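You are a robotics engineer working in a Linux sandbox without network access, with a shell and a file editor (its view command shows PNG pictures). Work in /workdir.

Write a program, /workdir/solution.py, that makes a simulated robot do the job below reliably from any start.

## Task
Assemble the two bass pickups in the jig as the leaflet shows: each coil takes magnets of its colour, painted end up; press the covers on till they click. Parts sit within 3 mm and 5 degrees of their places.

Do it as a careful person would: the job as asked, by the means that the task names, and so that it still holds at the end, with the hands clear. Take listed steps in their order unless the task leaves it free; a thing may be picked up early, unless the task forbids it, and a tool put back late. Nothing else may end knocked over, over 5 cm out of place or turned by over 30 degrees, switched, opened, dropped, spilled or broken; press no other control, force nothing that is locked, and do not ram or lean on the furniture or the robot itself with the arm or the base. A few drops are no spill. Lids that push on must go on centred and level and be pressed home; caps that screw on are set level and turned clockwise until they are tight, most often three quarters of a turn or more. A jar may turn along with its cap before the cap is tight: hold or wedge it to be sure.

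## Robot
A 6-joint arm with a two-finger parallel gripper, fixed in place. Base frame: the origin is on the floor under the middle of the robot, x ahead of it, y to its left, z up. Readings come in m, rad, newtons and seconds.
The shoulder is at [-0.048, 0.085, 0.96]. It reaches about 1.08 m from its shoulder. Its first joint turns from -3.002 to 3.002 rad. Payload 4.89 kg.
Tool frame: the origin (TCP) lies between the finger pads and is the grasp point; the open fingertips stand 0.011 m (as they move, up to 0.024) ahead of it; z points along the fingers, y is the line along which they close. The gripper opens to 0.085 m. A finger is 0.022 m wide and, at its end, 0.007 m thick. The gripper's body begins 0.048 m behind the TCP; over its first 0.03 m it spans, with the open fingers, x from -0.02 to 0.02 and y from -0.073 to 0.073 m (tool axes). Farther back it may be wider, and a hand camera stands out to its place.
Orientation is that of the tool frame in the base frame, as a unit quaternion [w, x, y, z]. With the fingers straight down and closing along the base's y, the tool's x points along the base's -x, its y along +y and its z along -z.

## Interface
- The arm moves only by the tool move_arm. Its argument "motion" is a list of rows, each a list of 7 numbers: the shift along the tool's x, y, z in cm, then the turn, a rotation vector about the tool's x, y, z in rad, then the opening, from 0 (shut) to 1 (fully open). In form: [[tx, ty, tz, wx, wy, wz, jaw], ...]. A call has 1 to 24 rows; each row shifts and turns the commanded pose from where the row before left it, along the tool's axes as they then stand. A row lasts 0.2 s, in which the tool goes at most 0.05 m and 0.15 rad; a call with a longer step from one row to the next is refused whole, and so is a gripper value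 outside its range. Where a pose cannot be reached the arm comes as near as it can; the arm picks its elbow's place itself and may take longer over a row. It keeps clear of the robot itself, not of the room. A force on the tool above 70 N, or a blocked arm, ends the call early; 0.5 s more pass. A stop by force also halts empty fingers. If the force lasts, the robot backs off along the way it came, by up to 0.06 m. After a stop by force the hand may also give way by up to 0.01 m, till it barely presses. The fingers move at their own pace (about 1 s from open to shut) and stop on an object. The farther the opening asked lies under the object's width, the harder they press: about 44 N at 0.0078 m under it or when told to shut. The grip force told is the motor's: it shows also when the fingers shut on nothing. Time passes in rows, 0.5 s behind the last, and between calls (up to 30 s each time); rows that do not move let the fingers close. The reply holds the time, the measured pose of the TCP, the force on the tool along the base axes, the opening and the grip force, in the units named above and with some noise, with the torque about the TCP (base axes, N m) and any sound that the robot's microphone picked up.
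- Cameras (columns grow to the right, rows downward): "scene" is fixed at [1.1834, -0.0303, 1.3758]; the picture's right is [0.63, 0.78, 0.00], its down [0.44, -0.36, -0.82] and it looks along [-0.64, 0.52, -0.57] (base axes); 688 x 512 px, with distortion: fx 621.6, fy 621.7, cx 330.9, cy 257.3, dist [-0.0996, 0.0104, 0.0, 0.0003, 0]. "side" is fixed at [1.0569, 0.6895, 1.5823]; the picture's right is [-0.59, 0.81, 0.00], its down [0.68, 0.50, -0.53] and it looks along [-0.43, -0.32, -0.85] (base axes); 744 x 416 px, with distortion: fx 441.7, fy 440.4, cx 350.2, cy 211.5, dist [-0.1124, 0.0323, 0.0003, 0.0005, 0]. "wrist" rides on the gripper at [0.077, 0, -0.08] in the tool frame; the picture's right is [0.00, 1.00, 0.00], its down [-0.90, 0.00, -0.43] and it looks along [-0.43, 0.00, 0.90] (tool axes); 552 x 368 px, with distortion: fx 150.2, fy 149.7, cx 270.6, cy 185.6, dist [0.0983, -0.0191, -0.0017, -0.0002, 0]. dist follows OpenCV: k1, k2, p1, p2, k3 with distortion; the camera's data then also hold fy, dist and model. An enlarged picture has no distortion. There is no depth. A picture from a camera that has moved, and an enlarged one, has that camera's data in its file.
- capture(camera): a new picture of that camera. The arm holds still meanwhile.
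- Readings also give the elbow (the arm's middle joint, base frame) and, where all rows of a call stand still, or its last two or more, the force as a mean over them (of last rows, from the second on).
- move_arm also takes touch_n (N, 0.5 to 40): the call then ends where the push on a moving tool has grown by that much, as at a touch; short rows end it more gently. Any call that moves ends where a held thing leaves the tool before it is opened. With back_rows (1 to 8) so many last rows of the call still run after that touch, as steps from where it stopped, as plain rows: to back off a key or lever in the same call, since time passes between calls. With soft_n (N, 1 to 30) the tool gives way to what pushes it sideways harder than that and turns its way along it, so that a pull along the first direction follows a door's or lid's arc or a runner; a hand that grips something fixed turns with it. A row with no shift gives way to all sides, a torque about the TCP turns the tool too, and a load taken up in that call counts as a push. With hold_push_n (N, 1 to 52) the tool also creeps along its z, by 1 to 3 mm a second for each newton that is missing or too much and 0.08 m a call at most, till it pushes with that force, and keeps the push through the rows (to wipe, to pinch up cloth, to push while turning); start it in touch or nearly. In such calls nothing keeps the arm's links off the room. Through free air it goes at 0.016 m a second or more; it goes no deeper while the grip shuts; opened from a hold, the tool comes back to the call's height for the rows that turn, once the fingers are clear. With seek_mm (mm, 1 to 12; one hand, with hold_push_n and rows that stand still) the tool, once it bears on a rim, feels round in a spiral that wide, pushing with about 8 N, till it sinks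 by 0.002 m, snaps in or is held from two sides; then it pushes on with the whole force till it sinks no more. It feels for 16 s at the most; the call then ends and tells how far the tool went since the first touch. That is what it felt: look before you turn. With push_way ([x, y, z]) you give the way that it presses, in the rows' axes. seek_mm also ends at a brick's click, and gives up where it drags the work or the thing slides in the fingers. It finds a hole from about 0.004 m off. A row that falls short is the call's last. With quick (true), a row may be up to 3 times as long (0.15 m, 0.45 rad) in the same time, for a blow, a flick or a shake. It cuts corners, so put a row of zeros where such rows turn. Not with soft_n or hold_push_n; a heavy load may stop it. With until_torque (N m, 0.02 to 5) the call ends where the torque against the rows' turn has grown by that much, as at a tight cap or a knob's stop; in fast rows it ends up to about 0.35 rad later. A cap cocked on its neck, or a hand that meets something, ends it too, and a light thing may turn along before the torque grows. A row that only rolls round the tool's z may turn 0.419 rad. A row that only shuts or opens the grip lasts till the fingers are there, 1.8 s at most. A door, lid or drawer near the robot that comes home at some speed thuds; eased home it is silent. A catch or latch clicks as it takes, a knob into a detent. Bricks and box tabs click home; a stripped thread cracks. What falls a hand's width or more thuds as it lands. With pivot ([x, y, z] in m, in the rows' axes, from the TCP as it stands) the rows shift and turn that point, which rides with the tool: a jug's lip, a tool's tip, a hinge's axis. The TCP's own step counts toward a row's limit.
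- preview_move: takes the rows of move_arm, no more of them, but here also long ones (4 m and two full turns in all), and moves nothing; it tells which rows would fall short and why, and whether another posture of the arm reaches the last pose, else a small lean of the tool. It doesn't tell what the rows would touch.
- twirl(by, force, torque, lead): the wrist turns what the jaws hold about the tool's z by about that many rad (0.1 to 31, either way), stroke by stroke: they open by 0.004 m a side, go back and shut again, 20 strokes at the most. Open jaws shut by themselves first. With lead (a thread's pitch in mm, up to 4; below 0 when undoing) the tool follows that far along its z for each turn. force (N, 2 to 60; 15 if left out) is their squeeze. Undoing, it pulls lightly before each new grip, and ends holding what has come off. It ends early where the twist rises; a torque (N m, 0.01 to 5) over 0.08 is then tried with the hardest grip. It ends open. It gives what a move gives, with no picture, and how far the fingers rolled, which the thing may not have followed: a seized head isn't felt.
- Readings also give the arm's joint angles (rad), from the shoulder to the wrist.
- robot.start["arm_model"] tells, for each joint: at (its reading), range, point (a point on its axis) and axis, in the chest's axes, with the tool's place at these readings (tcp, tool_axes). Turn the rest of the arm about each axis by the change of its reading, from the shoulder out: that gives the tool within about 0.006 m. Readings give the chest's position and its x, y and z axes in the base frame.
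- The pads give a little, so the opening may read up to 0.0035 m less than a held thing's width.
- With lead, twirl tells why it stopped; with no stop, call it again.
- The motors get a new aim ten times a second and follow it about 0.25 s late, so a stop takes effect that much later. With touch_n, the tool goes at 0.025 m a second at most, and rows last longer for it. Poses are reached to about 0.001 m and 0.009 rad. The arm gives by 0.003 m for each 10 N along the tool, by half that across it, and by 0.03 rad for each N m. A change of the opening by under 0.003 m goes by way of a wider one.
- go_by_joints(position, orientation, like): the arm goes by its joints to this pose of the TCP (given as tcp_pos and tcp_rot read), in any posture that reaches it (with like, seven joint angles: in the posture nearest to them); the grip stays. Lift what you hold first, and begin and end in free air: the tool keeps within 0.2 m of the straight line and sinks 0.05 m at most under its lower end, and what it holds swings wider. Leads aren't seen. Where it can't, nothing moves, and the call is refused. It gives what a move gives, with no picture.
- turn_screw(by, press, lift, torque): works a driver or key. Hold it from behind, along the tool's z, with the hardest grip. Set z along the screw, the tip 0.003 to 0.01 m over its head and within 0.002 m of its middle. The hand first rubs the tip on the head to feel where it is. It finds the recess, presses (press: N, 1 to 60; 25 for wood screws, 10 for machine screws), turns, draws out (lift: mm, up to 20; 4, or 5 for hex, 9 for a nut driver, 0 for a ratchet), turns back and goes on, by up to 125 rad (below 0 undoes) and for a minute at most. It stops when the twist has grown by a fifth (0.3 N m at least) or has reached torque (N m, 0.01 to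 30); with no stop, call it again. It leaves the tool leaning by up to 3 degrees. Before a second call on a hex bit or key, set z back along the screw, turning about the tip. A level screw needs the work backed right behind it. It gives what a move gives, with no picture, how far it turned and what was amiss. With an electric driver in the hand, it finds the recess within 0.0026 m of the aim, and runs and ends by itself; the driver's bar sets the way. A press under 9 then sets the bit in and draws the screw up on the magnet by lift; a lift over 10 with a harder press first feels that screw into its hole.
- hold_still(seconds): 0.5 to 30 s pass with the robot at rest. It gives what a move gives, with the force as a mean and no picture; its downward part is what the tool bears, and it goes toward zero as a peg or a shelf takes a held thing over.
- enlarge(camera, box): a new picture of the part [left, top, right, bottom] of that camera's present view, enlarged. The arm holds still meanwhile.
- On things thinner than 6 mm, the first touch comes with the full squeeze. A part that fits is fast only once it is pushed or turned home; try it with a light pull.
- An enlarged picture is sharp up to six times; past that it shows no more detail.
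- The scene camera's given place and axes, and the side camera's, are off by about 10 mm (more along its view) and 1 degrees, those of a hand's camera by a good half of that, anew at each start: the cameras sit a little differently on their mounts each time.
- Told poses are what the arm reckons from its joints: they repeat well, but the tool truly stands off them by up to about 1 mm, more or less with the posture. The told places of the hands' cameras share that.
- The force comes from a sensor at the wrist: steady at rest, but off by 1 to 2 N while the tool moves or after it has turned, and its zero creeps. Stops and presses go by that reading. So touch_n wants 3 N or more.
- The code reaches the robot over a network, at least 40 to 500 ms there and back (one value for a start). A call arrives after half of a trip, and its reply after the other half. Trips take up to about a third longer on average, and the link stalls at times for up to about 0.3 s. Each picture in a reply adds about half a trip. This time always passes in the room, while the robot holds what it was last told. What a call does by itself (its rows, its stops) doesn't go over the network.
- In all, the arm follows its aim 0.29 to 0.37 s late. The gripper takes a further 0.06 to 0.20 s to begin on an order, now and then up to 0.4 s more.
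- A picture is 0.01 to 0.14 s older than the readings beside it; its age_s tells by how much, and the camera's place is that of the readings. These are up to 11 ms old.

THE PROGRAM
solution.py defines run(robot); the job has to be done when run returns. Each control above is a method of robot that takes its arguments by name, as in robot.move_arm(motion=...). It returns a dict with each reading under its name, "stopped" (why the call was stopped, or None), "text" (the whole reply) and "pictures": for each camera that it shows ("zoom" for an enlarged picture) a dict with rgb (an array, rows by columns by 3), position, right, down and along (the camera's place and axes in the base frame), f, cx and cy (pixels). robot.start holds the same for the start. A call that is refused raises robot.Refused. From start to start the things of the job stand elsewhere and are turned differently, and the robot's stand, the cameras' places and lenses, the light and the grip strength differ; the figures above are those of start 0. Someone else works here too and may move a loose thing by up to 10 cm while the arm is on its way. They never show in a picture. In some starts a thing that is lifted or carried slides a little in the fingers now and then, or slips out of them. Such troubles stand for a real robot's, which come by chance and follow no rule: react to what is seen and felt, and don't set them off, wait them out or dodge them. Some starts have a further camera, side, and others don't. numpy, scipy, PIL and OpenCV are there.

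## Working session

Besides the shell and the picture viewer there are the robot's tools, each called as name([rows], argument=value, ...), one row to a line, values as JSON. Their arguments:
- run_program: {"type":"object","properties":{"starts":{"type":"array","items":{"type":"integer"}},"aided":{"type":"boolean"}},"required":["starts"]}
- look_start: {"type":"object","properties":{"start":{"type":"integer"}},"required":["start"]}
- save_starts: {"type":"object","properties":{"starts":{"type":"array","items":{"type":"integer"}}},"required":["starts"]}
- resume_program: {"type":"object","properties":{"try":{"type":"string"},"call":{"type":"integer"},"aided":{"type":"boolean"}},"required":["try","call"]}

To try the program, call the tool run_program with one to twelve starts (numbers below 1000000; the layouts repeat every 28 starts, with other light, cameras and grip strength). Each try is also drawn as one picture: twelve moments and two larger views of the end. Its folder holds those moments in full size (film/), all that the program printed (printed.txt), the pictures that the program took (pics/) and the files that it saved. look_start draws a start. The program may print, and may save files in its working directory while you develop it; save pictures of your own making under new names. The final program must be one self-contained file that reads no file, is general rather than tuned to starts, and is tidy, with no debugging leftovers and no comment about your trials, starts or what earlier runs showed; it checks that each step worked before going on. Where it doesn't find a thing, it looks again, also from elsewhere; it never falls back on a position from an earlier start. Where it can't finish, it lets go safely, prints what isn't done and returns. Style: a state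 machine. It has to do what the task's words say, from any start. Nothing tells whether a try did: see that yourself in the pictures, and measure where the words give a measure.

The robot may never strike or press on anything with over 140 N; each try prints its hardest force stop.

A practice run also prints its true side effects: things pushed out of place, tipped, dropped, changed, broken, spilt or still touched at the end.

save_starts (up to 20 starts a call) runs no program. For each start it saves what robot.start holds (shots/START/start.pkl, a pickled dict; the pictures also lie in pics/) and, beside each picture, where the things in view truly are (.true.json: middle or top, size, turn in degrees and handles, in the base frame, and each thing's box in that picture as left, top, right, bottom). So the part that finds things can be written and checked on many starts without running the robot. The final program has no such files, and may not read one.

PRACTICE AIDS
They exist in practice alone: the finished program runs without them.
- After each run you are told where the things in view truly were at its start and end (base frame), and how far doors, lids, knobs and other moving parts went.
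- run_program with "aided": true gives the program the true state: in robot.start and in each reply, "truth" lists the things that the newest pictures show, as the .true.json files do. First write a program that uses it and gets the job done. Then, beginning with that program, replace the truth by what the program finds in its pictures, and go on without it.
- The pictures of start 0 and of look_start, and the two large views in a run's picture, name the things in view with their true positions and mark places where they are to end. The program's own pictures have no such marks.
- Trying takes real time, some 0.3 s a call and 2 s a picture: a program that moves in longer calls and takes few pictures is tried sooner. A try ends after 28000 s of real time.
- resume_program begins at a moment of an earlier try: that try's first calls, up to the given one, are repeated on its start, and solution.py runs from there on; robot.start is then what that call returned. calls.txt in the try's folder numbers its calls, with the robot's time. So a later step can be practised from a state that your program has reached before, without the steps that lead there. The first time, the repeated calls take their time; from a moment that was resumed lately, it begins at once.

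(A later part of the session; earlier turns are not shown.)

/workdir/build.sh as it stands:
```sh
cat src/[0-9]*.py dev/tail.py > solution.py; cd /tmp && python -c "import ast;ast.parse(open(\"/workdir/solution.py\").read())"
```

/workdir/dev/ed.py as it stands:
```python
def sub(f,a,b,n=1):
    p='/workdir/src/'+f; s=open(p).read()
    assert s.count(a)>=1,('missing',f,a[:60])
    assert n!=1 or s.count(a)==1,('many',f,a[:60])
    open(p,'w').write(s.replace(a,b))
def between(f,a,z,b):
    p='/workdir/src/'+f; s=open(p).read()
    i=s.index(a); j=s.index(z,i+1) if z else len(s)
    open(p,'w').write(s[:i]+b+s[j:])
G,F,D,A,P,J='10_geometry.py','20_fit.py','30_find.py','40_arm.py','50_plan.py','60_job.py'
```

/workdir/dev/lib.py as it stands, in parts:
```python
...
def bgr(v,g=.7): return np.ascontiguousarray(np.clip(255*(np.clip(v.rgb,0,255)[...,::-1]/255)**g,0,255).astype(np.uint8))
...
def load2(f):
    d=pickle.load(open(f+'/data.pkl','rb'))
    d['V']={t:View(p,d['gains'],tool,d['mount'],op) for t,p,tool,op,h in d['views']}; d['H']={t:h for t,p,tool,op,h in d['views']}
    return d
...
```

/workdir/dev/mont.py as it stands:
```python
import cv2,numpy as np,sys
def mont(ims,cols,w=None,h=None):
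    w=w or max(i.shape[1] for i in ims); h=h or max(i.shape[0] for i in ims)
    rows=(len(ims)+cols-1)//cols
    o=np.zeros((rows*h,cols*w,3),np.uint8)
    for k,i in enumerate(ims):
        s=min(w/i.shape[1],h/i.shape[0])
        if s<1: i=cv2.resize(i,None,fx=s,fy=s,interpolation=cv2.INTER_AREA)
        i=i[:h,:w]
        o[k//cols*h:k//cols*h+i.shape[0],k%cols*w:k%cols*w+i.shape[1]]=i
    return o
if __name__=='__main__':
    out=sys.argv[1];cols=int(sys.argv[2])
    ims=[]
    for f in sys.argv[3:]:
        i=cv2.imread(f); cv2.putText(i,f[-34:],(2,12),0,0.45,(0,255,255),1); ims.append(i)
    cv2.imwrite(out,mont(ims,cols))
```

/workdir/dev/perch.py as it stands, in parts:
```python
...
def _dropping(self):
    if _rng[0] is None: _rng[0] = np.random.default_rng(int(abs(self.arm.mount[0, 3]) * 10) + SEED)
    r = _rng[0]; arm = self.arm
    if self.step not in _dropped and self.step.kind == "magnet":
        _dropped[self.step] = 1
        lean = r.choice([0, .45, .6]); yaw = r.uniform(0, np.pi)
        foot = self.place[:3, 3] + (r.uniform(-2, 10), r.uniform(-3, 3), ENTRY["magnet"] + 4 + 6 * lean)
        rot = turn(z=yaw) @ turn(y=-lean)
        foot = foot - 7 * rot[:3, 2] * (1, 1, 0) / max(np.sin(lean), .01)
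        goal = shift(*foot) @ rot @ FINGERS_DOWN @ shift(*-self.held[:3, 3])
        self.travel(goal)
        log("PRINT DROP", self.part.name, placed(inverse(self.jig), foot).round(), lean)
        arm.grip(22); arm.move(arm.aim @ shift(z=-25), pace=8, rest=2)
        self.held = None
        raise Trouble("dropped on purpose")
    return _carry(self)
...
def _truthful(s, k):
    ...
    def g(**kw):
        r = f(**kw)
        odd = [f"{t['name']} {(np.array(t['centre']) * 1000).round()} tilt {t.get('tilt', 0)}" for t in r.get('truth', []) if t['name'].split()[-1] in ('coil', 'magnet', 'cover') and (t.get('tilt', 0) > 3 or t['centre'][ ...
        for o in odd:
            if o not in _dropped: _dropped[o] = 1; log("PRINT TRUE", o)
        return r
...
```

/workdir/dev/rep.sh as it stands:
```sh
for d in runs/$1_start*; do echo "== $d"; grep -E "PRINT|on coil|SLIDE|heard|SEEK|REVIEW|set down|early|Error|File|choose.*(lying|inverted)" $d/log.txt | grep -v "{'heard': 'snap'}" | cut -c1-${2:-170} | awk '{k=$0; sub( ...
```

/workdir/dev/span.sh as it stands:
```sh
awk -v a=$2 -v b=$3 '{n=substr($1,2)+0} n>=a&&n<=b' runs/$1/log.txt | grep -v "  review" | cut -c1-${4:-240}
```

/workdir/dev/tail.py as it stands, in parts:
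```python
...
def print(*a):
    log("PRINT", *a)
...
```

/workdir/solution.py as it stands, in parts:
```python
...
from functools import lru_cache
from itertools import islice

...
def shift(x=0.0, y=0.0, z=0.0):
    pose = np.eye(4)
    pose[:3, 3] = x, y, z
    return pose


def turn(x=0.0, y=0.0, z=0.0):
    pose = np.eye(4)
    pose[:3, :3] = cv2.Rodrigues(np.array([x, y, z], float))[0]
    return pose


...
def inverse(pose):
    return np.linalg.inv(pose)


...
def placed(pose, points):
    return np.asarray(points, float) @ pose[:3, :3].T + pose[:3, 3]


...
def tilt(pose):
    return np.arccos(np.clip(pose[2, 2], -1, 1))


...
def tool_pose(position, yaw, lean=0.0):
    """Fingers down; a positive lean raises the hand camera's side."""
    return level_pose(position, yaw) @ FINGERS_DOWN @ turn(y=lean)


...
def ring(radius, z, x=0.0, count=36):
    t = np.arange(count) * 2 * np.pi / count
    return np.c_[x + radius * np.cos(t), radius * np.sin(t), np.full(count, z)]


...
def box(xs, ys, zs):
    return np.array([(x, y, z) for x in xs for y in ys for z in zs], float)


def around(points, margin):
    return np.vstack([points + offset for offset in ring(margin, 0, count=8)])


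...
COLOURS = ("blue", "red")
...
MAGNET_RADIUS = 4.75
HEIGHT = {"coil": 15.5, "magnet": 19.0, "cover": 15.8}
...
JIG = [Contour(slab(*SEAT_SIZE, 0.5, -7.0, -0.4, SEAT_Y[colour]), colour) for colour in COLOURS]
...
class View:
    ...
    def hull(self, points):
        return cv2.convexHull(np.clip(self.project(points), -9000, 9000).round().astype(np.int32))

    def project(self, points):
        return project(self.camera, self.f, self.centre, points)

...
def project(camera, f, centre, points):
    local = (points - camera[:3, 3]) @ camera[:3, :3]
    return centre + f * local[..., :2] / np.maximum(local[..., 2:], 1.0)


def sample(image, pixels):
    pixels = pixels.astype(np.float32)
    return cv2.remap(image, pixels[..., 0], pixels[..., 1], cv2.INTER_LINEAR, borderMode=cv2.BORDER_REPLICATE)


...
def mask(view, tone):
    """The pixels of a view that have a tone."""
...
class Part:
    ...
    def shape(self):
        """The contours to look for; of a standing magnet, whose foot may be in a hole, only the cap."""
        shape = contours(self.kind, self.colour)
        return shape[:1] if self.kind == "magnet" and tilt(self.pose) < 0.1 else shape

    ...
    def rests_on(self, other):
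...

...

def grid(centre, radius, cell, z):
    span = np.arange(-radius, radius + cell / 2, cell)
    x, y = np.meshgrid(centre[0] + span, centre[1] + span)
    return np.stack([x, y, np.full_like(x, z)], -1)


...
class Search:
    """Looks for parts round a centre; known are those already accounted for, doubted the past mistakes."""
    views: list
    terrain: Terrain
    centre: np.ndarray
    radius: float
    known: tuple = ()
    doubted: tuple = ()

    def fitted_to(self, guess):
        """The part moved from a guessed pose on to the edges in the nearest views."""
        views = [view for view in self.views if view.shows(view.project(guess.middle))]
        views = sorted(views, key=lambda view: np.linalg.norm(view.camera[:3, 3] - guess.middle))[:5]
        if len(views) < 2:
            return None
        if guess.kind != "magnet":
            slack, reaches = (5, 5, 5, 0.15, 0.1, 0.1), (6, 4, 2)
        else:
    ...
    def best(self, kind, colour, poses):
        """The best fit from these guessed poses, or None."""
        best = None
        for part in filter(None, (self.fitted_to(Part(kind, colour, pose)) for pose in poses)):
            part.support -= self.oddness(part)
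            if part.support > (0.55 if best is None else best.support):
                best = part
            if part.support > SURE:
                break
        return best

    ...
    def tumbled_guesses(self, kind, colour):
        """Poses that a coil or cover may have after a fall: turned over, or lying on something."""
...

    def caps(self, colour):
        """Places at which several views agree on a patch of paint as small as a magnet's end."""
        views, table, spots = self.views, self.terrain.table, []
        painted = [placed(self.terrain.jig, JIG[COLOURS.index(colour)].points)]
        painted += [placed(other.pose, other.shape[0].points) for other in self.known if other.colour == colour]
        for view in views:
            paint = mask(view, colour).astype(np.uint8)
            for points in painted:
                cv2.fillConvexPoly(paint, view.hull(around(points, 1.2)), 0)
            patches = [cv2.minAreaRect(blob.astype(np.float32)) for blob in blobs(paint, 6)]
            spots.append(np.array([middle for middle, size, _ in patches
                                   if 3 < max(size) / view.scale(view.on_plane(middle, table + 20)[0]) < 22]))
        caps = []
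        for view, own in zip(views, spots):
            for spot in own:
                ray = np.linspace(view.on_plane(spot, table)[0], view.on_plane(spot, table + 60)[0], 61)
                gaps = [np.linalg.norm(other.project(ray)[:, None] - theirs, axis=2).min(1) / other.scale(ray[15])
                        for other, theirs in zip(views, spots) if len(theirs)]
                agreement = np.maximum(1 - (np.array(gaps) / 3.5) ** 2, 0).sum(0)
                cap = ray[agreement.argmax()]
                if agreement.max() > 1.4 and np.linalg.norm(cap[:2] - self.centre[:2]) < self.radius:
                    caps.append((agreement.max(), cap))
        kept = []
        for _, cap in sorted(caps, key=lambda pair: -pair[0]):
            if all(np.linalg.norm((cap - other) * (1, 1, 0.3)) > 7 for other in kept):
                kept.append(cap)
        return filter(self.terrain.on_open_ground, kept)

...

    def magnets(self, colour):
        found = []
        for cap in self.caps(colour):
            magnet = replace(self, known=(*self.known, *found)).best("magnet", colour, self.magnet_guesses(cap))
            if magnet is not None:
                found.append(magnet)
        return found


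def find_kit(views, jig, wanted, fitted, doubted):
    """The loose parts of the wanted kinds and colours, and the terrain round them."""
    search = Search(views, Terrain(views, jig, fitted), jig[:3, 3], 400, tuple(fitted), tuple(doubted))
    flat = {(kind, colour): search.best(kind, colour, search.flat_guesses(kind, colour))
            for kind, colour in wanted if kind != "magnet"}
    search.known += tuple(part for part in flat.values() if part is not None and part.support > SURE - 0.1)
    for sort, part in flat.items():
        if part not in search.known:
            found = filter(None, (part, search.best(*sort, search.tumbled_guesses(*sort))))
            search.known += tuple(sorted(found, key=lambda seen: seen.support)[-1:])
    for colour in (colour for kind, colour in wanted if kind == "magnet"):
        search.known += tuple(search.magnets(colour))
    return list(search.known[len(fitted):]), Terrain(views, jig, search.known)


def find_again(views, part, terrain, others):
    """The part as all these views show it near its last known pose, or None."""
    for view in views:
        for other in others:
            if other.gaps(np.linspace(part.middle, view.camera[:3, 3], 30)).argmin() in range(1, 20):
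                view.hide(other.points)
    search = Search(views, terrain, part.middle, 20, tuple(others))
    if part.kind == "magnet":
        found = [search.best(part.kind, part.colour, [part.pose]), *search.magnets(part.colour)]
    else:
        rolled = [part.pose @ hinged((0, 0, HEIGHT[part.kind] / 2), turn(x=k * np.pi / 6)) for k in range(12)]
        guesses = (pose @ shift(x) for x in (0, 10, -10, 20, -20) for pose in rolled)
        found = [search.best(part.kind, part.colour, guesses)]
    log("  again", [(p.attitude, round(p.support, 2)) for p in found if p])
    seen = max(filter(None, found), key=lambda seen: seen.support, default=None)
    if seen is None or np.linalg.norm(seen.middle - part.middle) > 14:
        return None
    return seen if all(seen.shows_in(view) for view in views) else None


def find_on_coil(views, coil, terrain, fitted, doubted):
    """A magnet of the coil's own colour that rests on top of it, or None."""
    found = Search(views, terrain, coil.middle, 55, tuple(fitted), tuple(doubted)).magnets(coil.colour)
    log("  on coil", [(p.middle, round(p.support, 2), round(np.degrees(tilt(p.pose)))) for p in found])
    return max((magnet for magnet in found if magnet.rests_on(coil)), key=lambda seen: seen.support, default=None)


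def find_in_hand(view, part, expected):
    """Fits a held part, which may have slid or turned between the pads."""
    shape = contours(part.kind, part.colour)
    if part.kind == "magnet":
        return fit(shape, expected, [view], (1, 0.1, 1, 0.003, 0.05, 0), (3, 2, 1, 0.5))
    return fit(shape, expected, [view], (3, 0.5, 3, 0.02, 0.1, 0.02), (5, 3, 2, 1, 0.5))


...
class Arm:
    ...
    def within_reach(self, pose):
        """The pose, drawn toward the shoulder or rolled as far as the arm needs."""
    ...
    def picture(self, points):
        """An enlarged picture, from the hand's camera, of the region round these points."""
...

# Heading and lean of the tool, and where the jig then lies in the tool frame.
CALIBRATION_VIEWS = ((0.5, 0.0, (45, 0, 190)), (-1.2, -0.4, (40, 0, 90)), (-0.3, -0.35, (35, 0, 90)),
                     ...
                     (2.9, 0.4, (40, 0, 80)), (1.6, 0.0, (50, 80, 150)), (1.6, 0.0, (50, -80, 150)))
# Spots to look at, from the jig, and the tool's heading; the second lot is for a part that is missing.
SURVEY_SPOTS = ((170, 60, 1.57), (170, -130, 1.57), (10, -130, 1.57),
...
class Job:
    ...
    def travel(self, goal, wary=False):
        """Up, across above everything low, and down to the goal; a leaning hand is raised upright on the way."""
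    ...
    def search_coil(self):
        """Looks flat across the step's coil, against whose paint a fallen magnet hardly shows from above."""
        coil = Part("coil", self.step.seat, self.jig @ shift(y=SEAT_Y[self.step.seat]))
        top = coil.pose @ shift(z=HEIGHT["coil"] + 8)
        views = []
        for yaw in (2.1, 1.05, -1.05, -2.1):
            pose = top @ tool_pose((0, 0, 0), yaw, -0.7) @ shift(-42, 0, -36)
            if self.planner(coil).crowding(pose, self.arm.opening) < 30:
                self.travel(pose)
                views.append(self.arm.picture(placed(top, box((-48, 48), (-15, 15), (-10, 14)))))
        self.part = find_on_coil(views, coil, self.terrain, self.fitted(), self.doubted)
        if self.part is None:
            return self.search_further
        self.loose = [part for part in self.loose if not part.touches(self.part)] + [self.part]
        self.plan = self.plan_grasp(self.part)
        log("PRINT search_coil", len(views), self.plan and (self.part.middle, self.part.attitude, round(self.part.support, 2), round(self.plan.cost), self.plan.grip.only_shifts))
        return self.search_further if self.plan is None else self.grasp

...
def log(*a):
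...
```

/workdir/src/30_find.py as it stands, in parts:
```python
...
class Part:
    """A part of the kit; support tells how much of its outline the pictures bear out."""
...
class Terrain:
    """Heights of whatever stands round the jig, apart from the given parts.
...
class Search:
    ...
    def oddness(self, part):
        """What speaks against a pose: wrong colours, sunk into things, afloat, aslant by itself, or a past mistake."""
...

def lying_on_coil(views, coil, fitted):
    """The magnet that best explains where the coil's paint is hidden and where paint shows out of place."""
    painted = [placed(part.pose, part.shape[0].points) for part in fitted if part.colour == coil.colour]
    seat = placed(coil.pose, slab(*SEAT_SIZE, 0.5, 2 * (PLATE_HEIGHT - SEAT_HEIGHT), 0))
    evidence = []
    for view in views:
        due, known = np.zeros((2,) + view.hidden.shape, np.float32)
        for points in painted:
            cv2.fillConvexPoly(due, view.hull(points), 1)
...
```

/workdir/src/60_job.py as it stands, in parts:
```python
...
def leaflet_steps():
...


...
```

View /tmp/m.png

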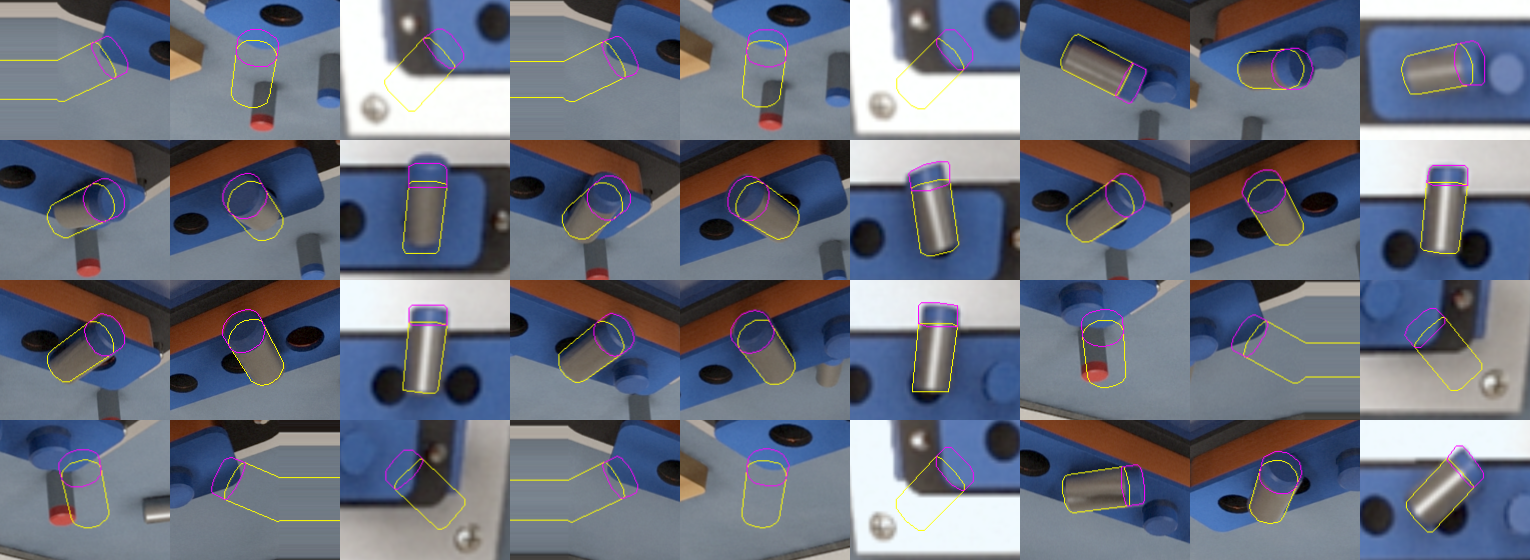

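```bash
cd /workdir && cat > /tmp/e.py <<'E'
exec(open('/workdir/dev/ed.py').read())
between(D,"def lying_on_coil","def find_in_hand",'''def find_on_coil(views, coil, terrain, fitted, doubted):
    """A magnet of the coil's own colour that rests on top of it, or None."""
    search = Search(views, terrain, coil.middle, 55, tuple(fitted), tuple(doubted), least_support=0.45)
    found = [search.best("magnet", coil.colour, search.guesses_on_coil(coil)), *search.magnets(coil.colour)]
    log("  on coil", [(p.middle, round(p.support, 2), round(np.degrees(tilt(p.pose)))) for p in found if p])
    return likeliest(magnet for magnet in filter(None, found) if magnet.rests_on(coil))


''')
sub(D,"def grid(centre",'''def likeliest(parts):
    return max(filter(None, parts), key=lambda part: part.support, default=None)


def grid(centre''')
sub(D,"    seen = max(filter(None, found), key=lambda seen: seen.support, default=None)\n","    seen = likeliest(found)\n")
sub(D,'''            found = filter(None, (part, search.best(*sort, search.tumbled_guesses(*sort))))
            search.known += tuple(sorted(found, key=lambda seen: seen.support)[-1:])
''','''            found = likeliest([part, search.best(*sort, search.tumbled_guesses(*sort))])
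            search.known += () if found is None else (found,)
''')
sub(D,"    doubted: tuple = ()\n","    doubted: tuple = ()\n    least_support: float = 0.55\n")
sub(D,"(0.55 if best is None else best.support)","(self.least_support if best is None else best.support)")
between(D,"    def caps(self","            patches = ",'''    def painted(self, view, colour, margin):
        """Where a view has to show this colour because of the known parts, and where because of the seat."""
        seat = placed(self.terrain.jig, JIG[COLOURS.index(colour)].points)
        on_parts, on_seat = np.zeros((2,) + view.hidden.shape, np.uint8)
        for part in (part for part in self.known if part.colour == colour):
            cv2.fillConvexPoly(on_parts, view.hull(around(placed(part.pose, part.shape[0].points), margin)), 1)
        return on_parts > 0, cv2.fillConvexPoly(on_seat, view.hull(around(seat, margin)), 1) > 0

    def caps(self, colour):
        """Places at which several views agree on a patch of paint as small as a magnet's end."""
        views, table, spots = self.views, self.terrain.table, []
        for view in views:
            paint = mask(view, colour) & ~np.any(self.painted(view, colour, 1.2), 0)
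''')
sub(D,"    def magnets(self, colour):",'''    def guesses_on_coil(self, coil):
        """Poses of a lying magnet whose bare body would hide the coil's paint just where that is missing."""
        evidence = []
        for view in self.views:
            paint, (due, on_seat) = mask(view, coil.colour), self.painted(view, coil.colour, 0)
            for_body = np.where(paint, -1, due & (view.rgb.max(-1) > 25)).astype(np.float32)
            for_cap = np.where(paint, ~due & ~on_seat, -1).astype(np.float32)
            for image, levels in ((for_body, (0.7, 5, 10, 14.2)), (0.4 * for_cap, (15.8, 18.3))):
                evidence.append((view, image, np.vstack([ring(r, z, count=6) for r in (2, 4.3) for z in levels])))
        middles = placed(coil.pose, box(range(-44, 45, 2), range(-10, 11, 2), (HEIGHT["coil"] + MAGNET_RADIUS,)))
        scored = []
        for yaw, angle in product(np.arange(24) * np.pi / 12, (np.pi / 2, 1.15, 0.7)):
            pose = turn(z=yaw) @ turn(y=angle) @ shift(z=-HEIGHT["magnet"] / 2)
            scores = sum(sample(image, view.project(middles[:, None] + placed(pose, probes))).mean(1)
                         for view, image, probes in evidence)
            scored.append((scores.max(), shift(*middles[scores.argmax()]) @ pose))
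        return [pose for _, pose in sorted(scored, key=lambda pair: -pair[0])[:8]]

    def magnets(self, colour):''')
sub(G,"from itertools import islice","from itertools import islice, product")
between(J,"        for yaw in (2.1, 1.05, -1.05","        self.part = find_on_coil",'''        for yaw, lean, offset in COIL_VIEWS:
            self.travel(self.arm.within_reach(top @ tool_pose((0, 0, 0), yaw, lean) @ inverse(shift(*offset))))
            views.append(self.arm.picture(placed(top, box((-50, 50), (-20, 20), (-10, 14)))))
''')
sub(J,"# Spots to look at,","COIL_VIEWS = ((2.1, -0.7, (42, 0, 36)), (1.05, -0.7, (42, 0, 36)), (1.57, 0.5, (15, 0, 70)))\n# Spots to look at,")
sub(J,"where the jig then lies","where the jig or coil then lies")
E
python /tmp/e.py; sed -i "s/(t.get('tilt', 0) > 3 or t\['centre'\]\[2\] > .774)/(t.get('tilt', 0) > 3 or .789 > t['centre'][2] > .774)/; s/r.choice(\[0, .45, .6\])/r.choice([.45, .6, .7])/" dev/perch.py; sh build.sh; (echo 'SEED=1'; cat dev/perch.py) >> solution.py
```

```text
(no output)
```

run_program(starts=[19,26], aided=true)

```text
start 19: the program ran to its end; ended at 1843 s after 870 calls; force stops 0; side effects: none; picture: runs/026_start19/film.png
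truly, at the start (base frame, m): red pickup coil middle [0.407, 0.439, 0.748], turned 88.0 degrees; red pole magnet middle [0.411, 0.313, 0.75], turned 20.0 degrees; red pole magnet middle [0.647, 0.29, 0.75], turned -41.0 degrees; red pole magnet middle [0.497, 0.513, 0.75], turned -166.0 degrees; red pole magnet middle [0.625, 0.52, 0.75], turned -66.0 degrees; blue pickup coil middle [0.334, 0.391, 0.748], turned 74.0 degrees; blue pole magnet middle [0.569, 0.28, 0.75], turned 1.0 degrees; blue pole magnet middle [0.587, 0.515, 0.75], turned -58.0 degrees; blue pole magnet middle [0.727, 0.328, 0.75], turned -145.0 degrees; blue pole magnet middle [0.576, 0.251, 0.75], turned 3.0 degrees; black pickup cover middle [0.472, 0.215, 0.748], turned -68.0 degrees; cream pickup cover middle [0.363, 0.237, 0.748], turned -170.0 degrees; spare gear wheel middle [0.705, 0.235, 0.744], turned 180.0 degrees; thumb nut middle [0.829, 0.243, 0.818], turned 180.0 degrees; stripped gear wheel middle [0.829, 0.243, 0.805], turned 180.0 degrees; thumb nut middle [0.829, 0.297, 0.818], turned 180.0 degrees
truly, at the end (base frame, m): red pickup coil middle [0.515, 0.369, 0.768], turned 0.0 degrees; red pole magnet middle [0.486, 0.369, 0.772], turned 105.0 degrees; red pole magnet middle [0.505, 0.369, 0.772], turned 117.0 degrees; red pole magnet middle [0.524, 0.369, 0.772], turned -11.0 degrees; red pole magnet middle [0.543, 0.369, 0.772], turned -101.0 degrees; blue pickup coil middle [0.515, 0.441, 0.768], turned 0.0 degrees; blue pole magnet middle [0.544, 0.441, 0.772], turned 104.0 degrees; blue pole magnet middle [0.525, 0.441, 0.772], turned 57.0 degrees; blue pole magnet middle [0.506, 0.441, 0.772], turned -59.0 degrees; blue pole magnet middle [0.487, 0.441, 0.772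], turned -50.0 degrees; black pickup cover middle [0.515, 0.369, 0.771], turned 0.0 degrees; cream pickup cover middle [0.515, 0.441, 0.771], turned 180.0 degrees; magnet rack middle [0.66, 0.405, 0.744], turned 0.0 degrees; leaflet middle [0.546, 0.698, 0.873], turned -2.0 degrees; scrap tray middle [0.81, 0.435, 0.754], turned 0.0 degrees; spare gear wheel middle [0.705, 0.235, 0.744], turned 180.0 degrees

start 26: the program ran to its end; ended at 1778 s after 849 calls; force stops 0; side effects: bp pole red1 on the floor; picture: runs/026_start26/film.png
truly, at the start (base frame, m): red pickup coil middle [0.375, 0.401, 0.748], turned -90.0 degrees; red pole magnet middle [0.431, 0.55, 0.75], turned 180.0 degrees; red pole magnet middle [0.421, 0.333, 0.75], turned -116.0 degrees; red pole magnet middle [0.741, 0.377, 0.75], turned -12.0 degrees; red pole magnet middle [0.639, 0.302, 0.75], turned 86.0 degrees; blue pickup coil middle [0.511, 0.321, 0.748], turned 8.0 degrees; blue pole magnet middle [0.717, 0.531, 0.75], turned -16.0 degrees; blue pole magnet middle [0.488, 0.567, 0.75], turned -131.0 degrees; blue pole magnet middle [0.676, 0.353, 0.75], turned -2.0 degrees; blue pole magnet middle [0.685, 0.563, 0.75], turned -122.0 degrees; black pickup cover middle [0.361, 0.233, 0.748], turned -174.0 degrees; cream pickup cover middle [0.531, 0.248, 0.748], turned -155.0 degrees; spare gear wheel middle [0.705, 0.285, 0.744], turned 180.0 degrees; thumb nut middle [0.829, 0.293, 0.818], turned 180.0 degrees; nylon thrust washer middle [0.829, 0.293, 0.812], turned 180.0 degrees; stripped gear wheel middle [0.829, 0.293, 0.805], turned 180.0 degrees
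truly, at the end (base frame, m): red pickup coil middle [0.515, 0.419, 0.768], turned 0.0 degrees; red pole magnet middle [0.506, 0.419, 0.772], turned 90.0 degrees; red pole magnet middle [0.637, 0.164, 0.01], turned 116.0 degrees; red pole magnet middle [0.525, 0.419, 0.772], turned 168.0 degrees; red pole magnet middle [0.486, 0.419, 0.772], turned -102.0 degrees; blue pickup coil middle [0.515, 0.491, 0.768], turned 0.0 degrees; blue pole magnet middle [0.505, 0.491, 0.772], turned -100.0 degrees; blue pole magnet middle [0.543, 0.491, 0.772], turned 80.0 degrees; blue pole magnet middle [0.486, 0.491, 0.772], turned -101.0 degrees; blue pole magnet middle [0.524, 0.491, 0.772], turned -168.0 degrees; black pickup cover middle [0.361, 0.233, 0.748], turned -174.0 degrees; cream pickup cover middle [0.531, 0.248, 0.748], turned -155.0 degrees; magnet rack middle [0.66, 0.455, 0.744], turned 0.0 degrees; thumb nut middle [0.829, 0.347, 0.818], turned 180.0 degrees; nylon thrust washer middle [0.829, 0.347, 0.812], turned 180.0 degrees; brass gear wheel middle [0.829, 0.347, 0.805], turned 180.0 degrees
```

```bash
cd /workdir; sh dev/rep.sh 026 150 120 | grep -v "dropped on purpose\|set down\|early"
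```

```text
== runs/026_start19
[94] PRINT DROP blue magnet [-21.  45.  24.] 0.70
[100] PRINT TRUE blue pole magnet [495. 446. 785.] tilt 0
[118]   on coil []
[145] PRINT TRUE blue pole magnet [485. 438. 780.] tilt 85
[154]  SEEK 7.85 [ 1.81  1.24 12.52] [-0.7  0.2  5.8]
[154] PRINT insert: the blue magnet does not go in
[161] PRINT TRUE blue pole magnet [480. 434. 780.] tilt 90
[177]   on coil [(array([480.09, 434.36, 780.05]), 0.84, 91), (array([480.08, 434.37, 780.05]), 0.84, 91)]
[177] PRINT search_coil 3 (array([480.09, 434.36, 780.05]), 'lying', 0.84, 131, False)
[204]   on coil []
[236] PRINT DROP blue magnet [-1. 38. 24.] 0.70
[242] PRINT TRUE blue pole magnet [500. 437. 780.] tilt 89
[260]   on coil [(array([500.35, 437.12, 780.2 ]), 0.63, 88)]
[260] PRINT search_coil 3 (array([500.35, 437.12, 780.2 ]), 'lying', 0.63, 221, True)
[272] PRINT TRUE blue pole magnet [395. 420. 745.] tilt 90
[288]   on coil []
[315] PRINT DROP blue magnet [ 9. 42. 24.] 0.70
[321] PRINT TRUE blue pole magnet [522. 437. 781.] tilt 53
[339]   on coil [(array([522.53, 436.54, 780.28]), 0.55, 53)]
[339] PRINT search_coil 3 (array([522.53, 436.54, 780.28]), 'lying', 0.55, 185, False)
[344] PRINT grasp: the fingers did not close on the blue magnet
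[348] PRINT TRUE blue pole magnet [542. 438. 780.] tilt 88
[366]   on coil [(array([542.23, 437.77, 779.85]), 0.68, 88)]
[366] PRINT search_coil 3 (array([542.23, 437.77, 779.85]), 'lying', 0.68, 132, False)
[395]   on coil []
[419] choose blue magnet [395.25 419.46 744.43] cost 1.14 yaw 0.43 lean [-37.44   0.01] lying False 20.50
[455]   on coil []
[463] PRINT DROP blue magnet [39. 44. 22.] 0.45
[469] PRINT TRUE blue pole magnet [553. 446. 785.] tilt 0
[487]   on coil [(array([553.59, 446.23, 784.91]), 0.9, 0)]
[487] PRINT search_coil 3 (array([553.59, 446.23, 784.91]), 'upright', 0.9, 0, False)
[511] PRINT DROP red magnet [-24. -32.  24.] 0.70
[517] PRINT TRUE red pole magnet [483. 367. 780.] tilt 73
[535]   on coil [(array([482.85, 366.54, 780.03]), 0.62, 72)]
[535] PRINT search_coil 3 (array([482.85, 366.54, 780.03]), 'lying', 0.62, 51, False)
[562]   on coil []
[589] PRINT DROP red magnet [-12. -36.  24.] 0.70
[595] PRINT TRUE red pole magnet [510. 369. 780.] tilt 66
[613]   on coil [(array([510.7 , 368.56, 780.13]), 0.74, 66), (array([510.71, 368.56, 780.12]), 0.71, 66)]
[613] PRINT search_coil 3 (array([510.7 , 368.56, 780.13]), 'lying', 0.74, 54, False)
[640]   on coil []
[672] PRINT DROP red magnet [ 11. -28.  23.] 0.60
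[678] PRINT TRUE red pole magnet [535. 364. 780.] tilt 90
[696]   on coil [(array([535.03, 364.22, 780.22]), 0.57, 91)]
[696] PRINT search_coil 3 (array([535.03, 364.22, 780.22]), 'lying', 0.57, 123, False)
[724]   on coil []
[751] PRINT DROP red magnet [ 32. -26.  23.] 0.60
[757] PRINT TRUE red pole magnet [546. 375. 785.] tilt 0
[775]   on coil []
[870] PRINT Both pickups are assembled.
== runs/026_start26
[88] PRINT DROP blue magnet [-24.  44.  24.] 0.70
[94] PRINT TRUE blue pole magnet [486. 487. 780.] tilt 76
[112]   on coil [(array([486.16, 487.03, 779.35]), 0.68, 77)]
[112] PRINT search_coil 3 (array([486.16, 487.03, 779.35]), 'lying', 0.68, 41, False)
[139]   on coil []
[172] PRINT DROP blue magnet [-3. 41. 23.] 0.60
[178] PRINT TRUE blue pole magnet [502. 489. 780.] tilt 67
[196]   on coil [(array([501.25, 489.16, 779.44]), 0.59, 66), (array([501.16, 489.12, 779.42]), 0.59, 65)]
[196] PRINT search_coil 3 (array([501.16, 489.12, 779.42]), 'lying', 0.59, 117, False)
[224]   on coil []
[257] PRINT DROP blue magnet [10. 41. 22.] 0.45
[263] PRINT TRUE blue pole magnet [523. 483. 780.] tilt 90
[281]   on coil [(array([522.33, 483.11, 779.73]), 0.86, 90)]
[281] PRINT search_coil 3 (array([522.33, 483.11, 779.73]), 'lying', 0.86, 106, False)
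[308]   on coil []
[339] PRINT DROP blue magnet [40. 38. 24.] 0.70
[345] PRINT TRUE blue pole magnet [554. 493. 785.] tilt 0
[363]   on coil [(array([553.36, 492.84, 784.73]), 0.88, 0)]
[363] PRINT search_coil 3 (array([553.36, 492.84, 784.73]), 'upright', 0.88, 0, False)
[391] PRINT DROP red magnet [-19. -30.  23.] 0.60
[397] PRINT TRUE red pole magnet [483. 415. 780.] tilt 89
[415]   on coil [(array([482.27, 414.81, 779.45]), 0.76, 89)]
[415] PRINT search_coil 3 (array([482.27, 414.81, 779.45]), 'lying', 0.76, 104, False)
[442]   on coil []
[469] PRINT DROP red magnet [ -8. -30.  22.] 0.45
[475] PRINT TRUE red pole magnet [502. 413. 780.] tilt 90
[493]   on coil [(array([501.9 , 412.98, 779.73]), 0.7, 89)]
[493] PRINT search_coil 3 (array([501.9 , 412.98, 779.73]), 'lying', 0.7, 163, True)
[505] PRINT TRUE red pole magnet [515. 335. 745.] tilt 90
[521]   on coil []
[555] PRINT DROP red magnet [  8. -31.  24.] 0.70
[561] PRINT TRUE red pole magnet [521. 413. 780.] tilt 90
[579]   on coil [(array([520.67, 413.3 , 779.69]), 0.8, 90)]
[579] PRINT search_coil 3 (array([520.67, 413.3 , 779.69]), 'lying', 0.8, 161, True)
[590] PRINT TRUE red pole magnet [575. 334. 745.] tilt 90
[606]   on coil []
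[606] choose red magnet [576.44 332.71 744.03] cost 1.03 yaw 0.54 lean [-38.49  -0.01] lying False 20.50
[643]   on coil []
[667] choose red magnet [516.83 333.87 744.65] cost 3.00 yaw 0.76 lean [-41.7   -0.48] lying False 20.50
[682] PRINT set_down: stopped in row 7: the held thing left the tool; the commanded pose is now the measured one
[683]    >> {'heard': 'thud'}
[704]   on coil []
[722] PRINT search_further: no loose red magnet is in sight
[744]   on coil []
[762] choose red magnet [790.62 447.45 750.43] cost 164.92 yaw -1.75 lean [12. -0.] inverted False 20.50
[767] PRINT examine: the red magnet is not where it was
[790]   on coil []
[808] PRINT search_further: no loose red magnet is in sight
[830]   on coil []
[848] PRINT search_further: no loose red magnet is in sight
[849] PRINT Not fitted: red magnet, cream cover, black cover
```

```bash
cd /workdir && cat > /tmp/t.py <<'E'
exec(open('/workdir/dev/lib.py').read())
ims=[]
_b=Search.fitted_to
def ft(self,g):
    p=_b(self,g)
    if p and p.support>.35: print('   ',p.middle,round(p.support,2),round(self.oddness(p),2),round(np.degrees(tilt(p.pose))))
    return p
Search.fitted_to=ft
for run,n,call in (('026_start19',2,118),('026_start19',9,775)):
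    d=load2('runs/'+run); ks=sorted(d['V']); jig=d['jig']; st=leaflet_steps()
    A=[d['V'][k] for k in ks if k<=call]; V=A[-3:]
    fitted=[Part(s.kind,s.colour,jig@s.place) for s in st[:n]]; coil=fitted[n>=6]; T=Terrain(A[-9:-3],jig,fitted)
    print(list(Search(V,T,coil.middle,55,tuple(fitted)).caps(coil.colour)))
    find_on_coil(V,coil,T,fitted,[])
    ims+=[bgr(v) for v in V]
cv2.imwrite('/tmp/m.png',mont(ims,3))
E
python /tmp/t.py; sh dev/span.sh 026_start26 667 684 200
```

```text
[array([491.71, 443.44, 784.04]), array([495.  , 451.17, 778.04])]
[]
[667] choose red magnet [516.83 333.87 744.65] cost 3.00 yaw 0.76 lean [-41.7   -0.48] lying False 20.50
[675]   again [('lying', 0.99), ('lying', 0.98)]
[675]   shows 0.98
[675]   shows 0.99
[675] examine [-2.34  1.08 -0.21] foot 0.45 tilt 1.56 0.99
[678]  touched early -0.78
[680] grasp 9.20 24.90 [ 0.   0.1 -0.1] held [-7.56  0.   33.46]
[682]    >> {'stopped': 'stopped in row 7: the held thing left the tool; the commanded pose is now the measured one', 'stopped in row 7': 'the held thing left the tool; the commanded pose is now the m
[682] PRINT set_down: stopped in row 7: the held thing left the tool; the commanded pose is now the measured one
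[683]    >> {'heard': 'thud'}
```

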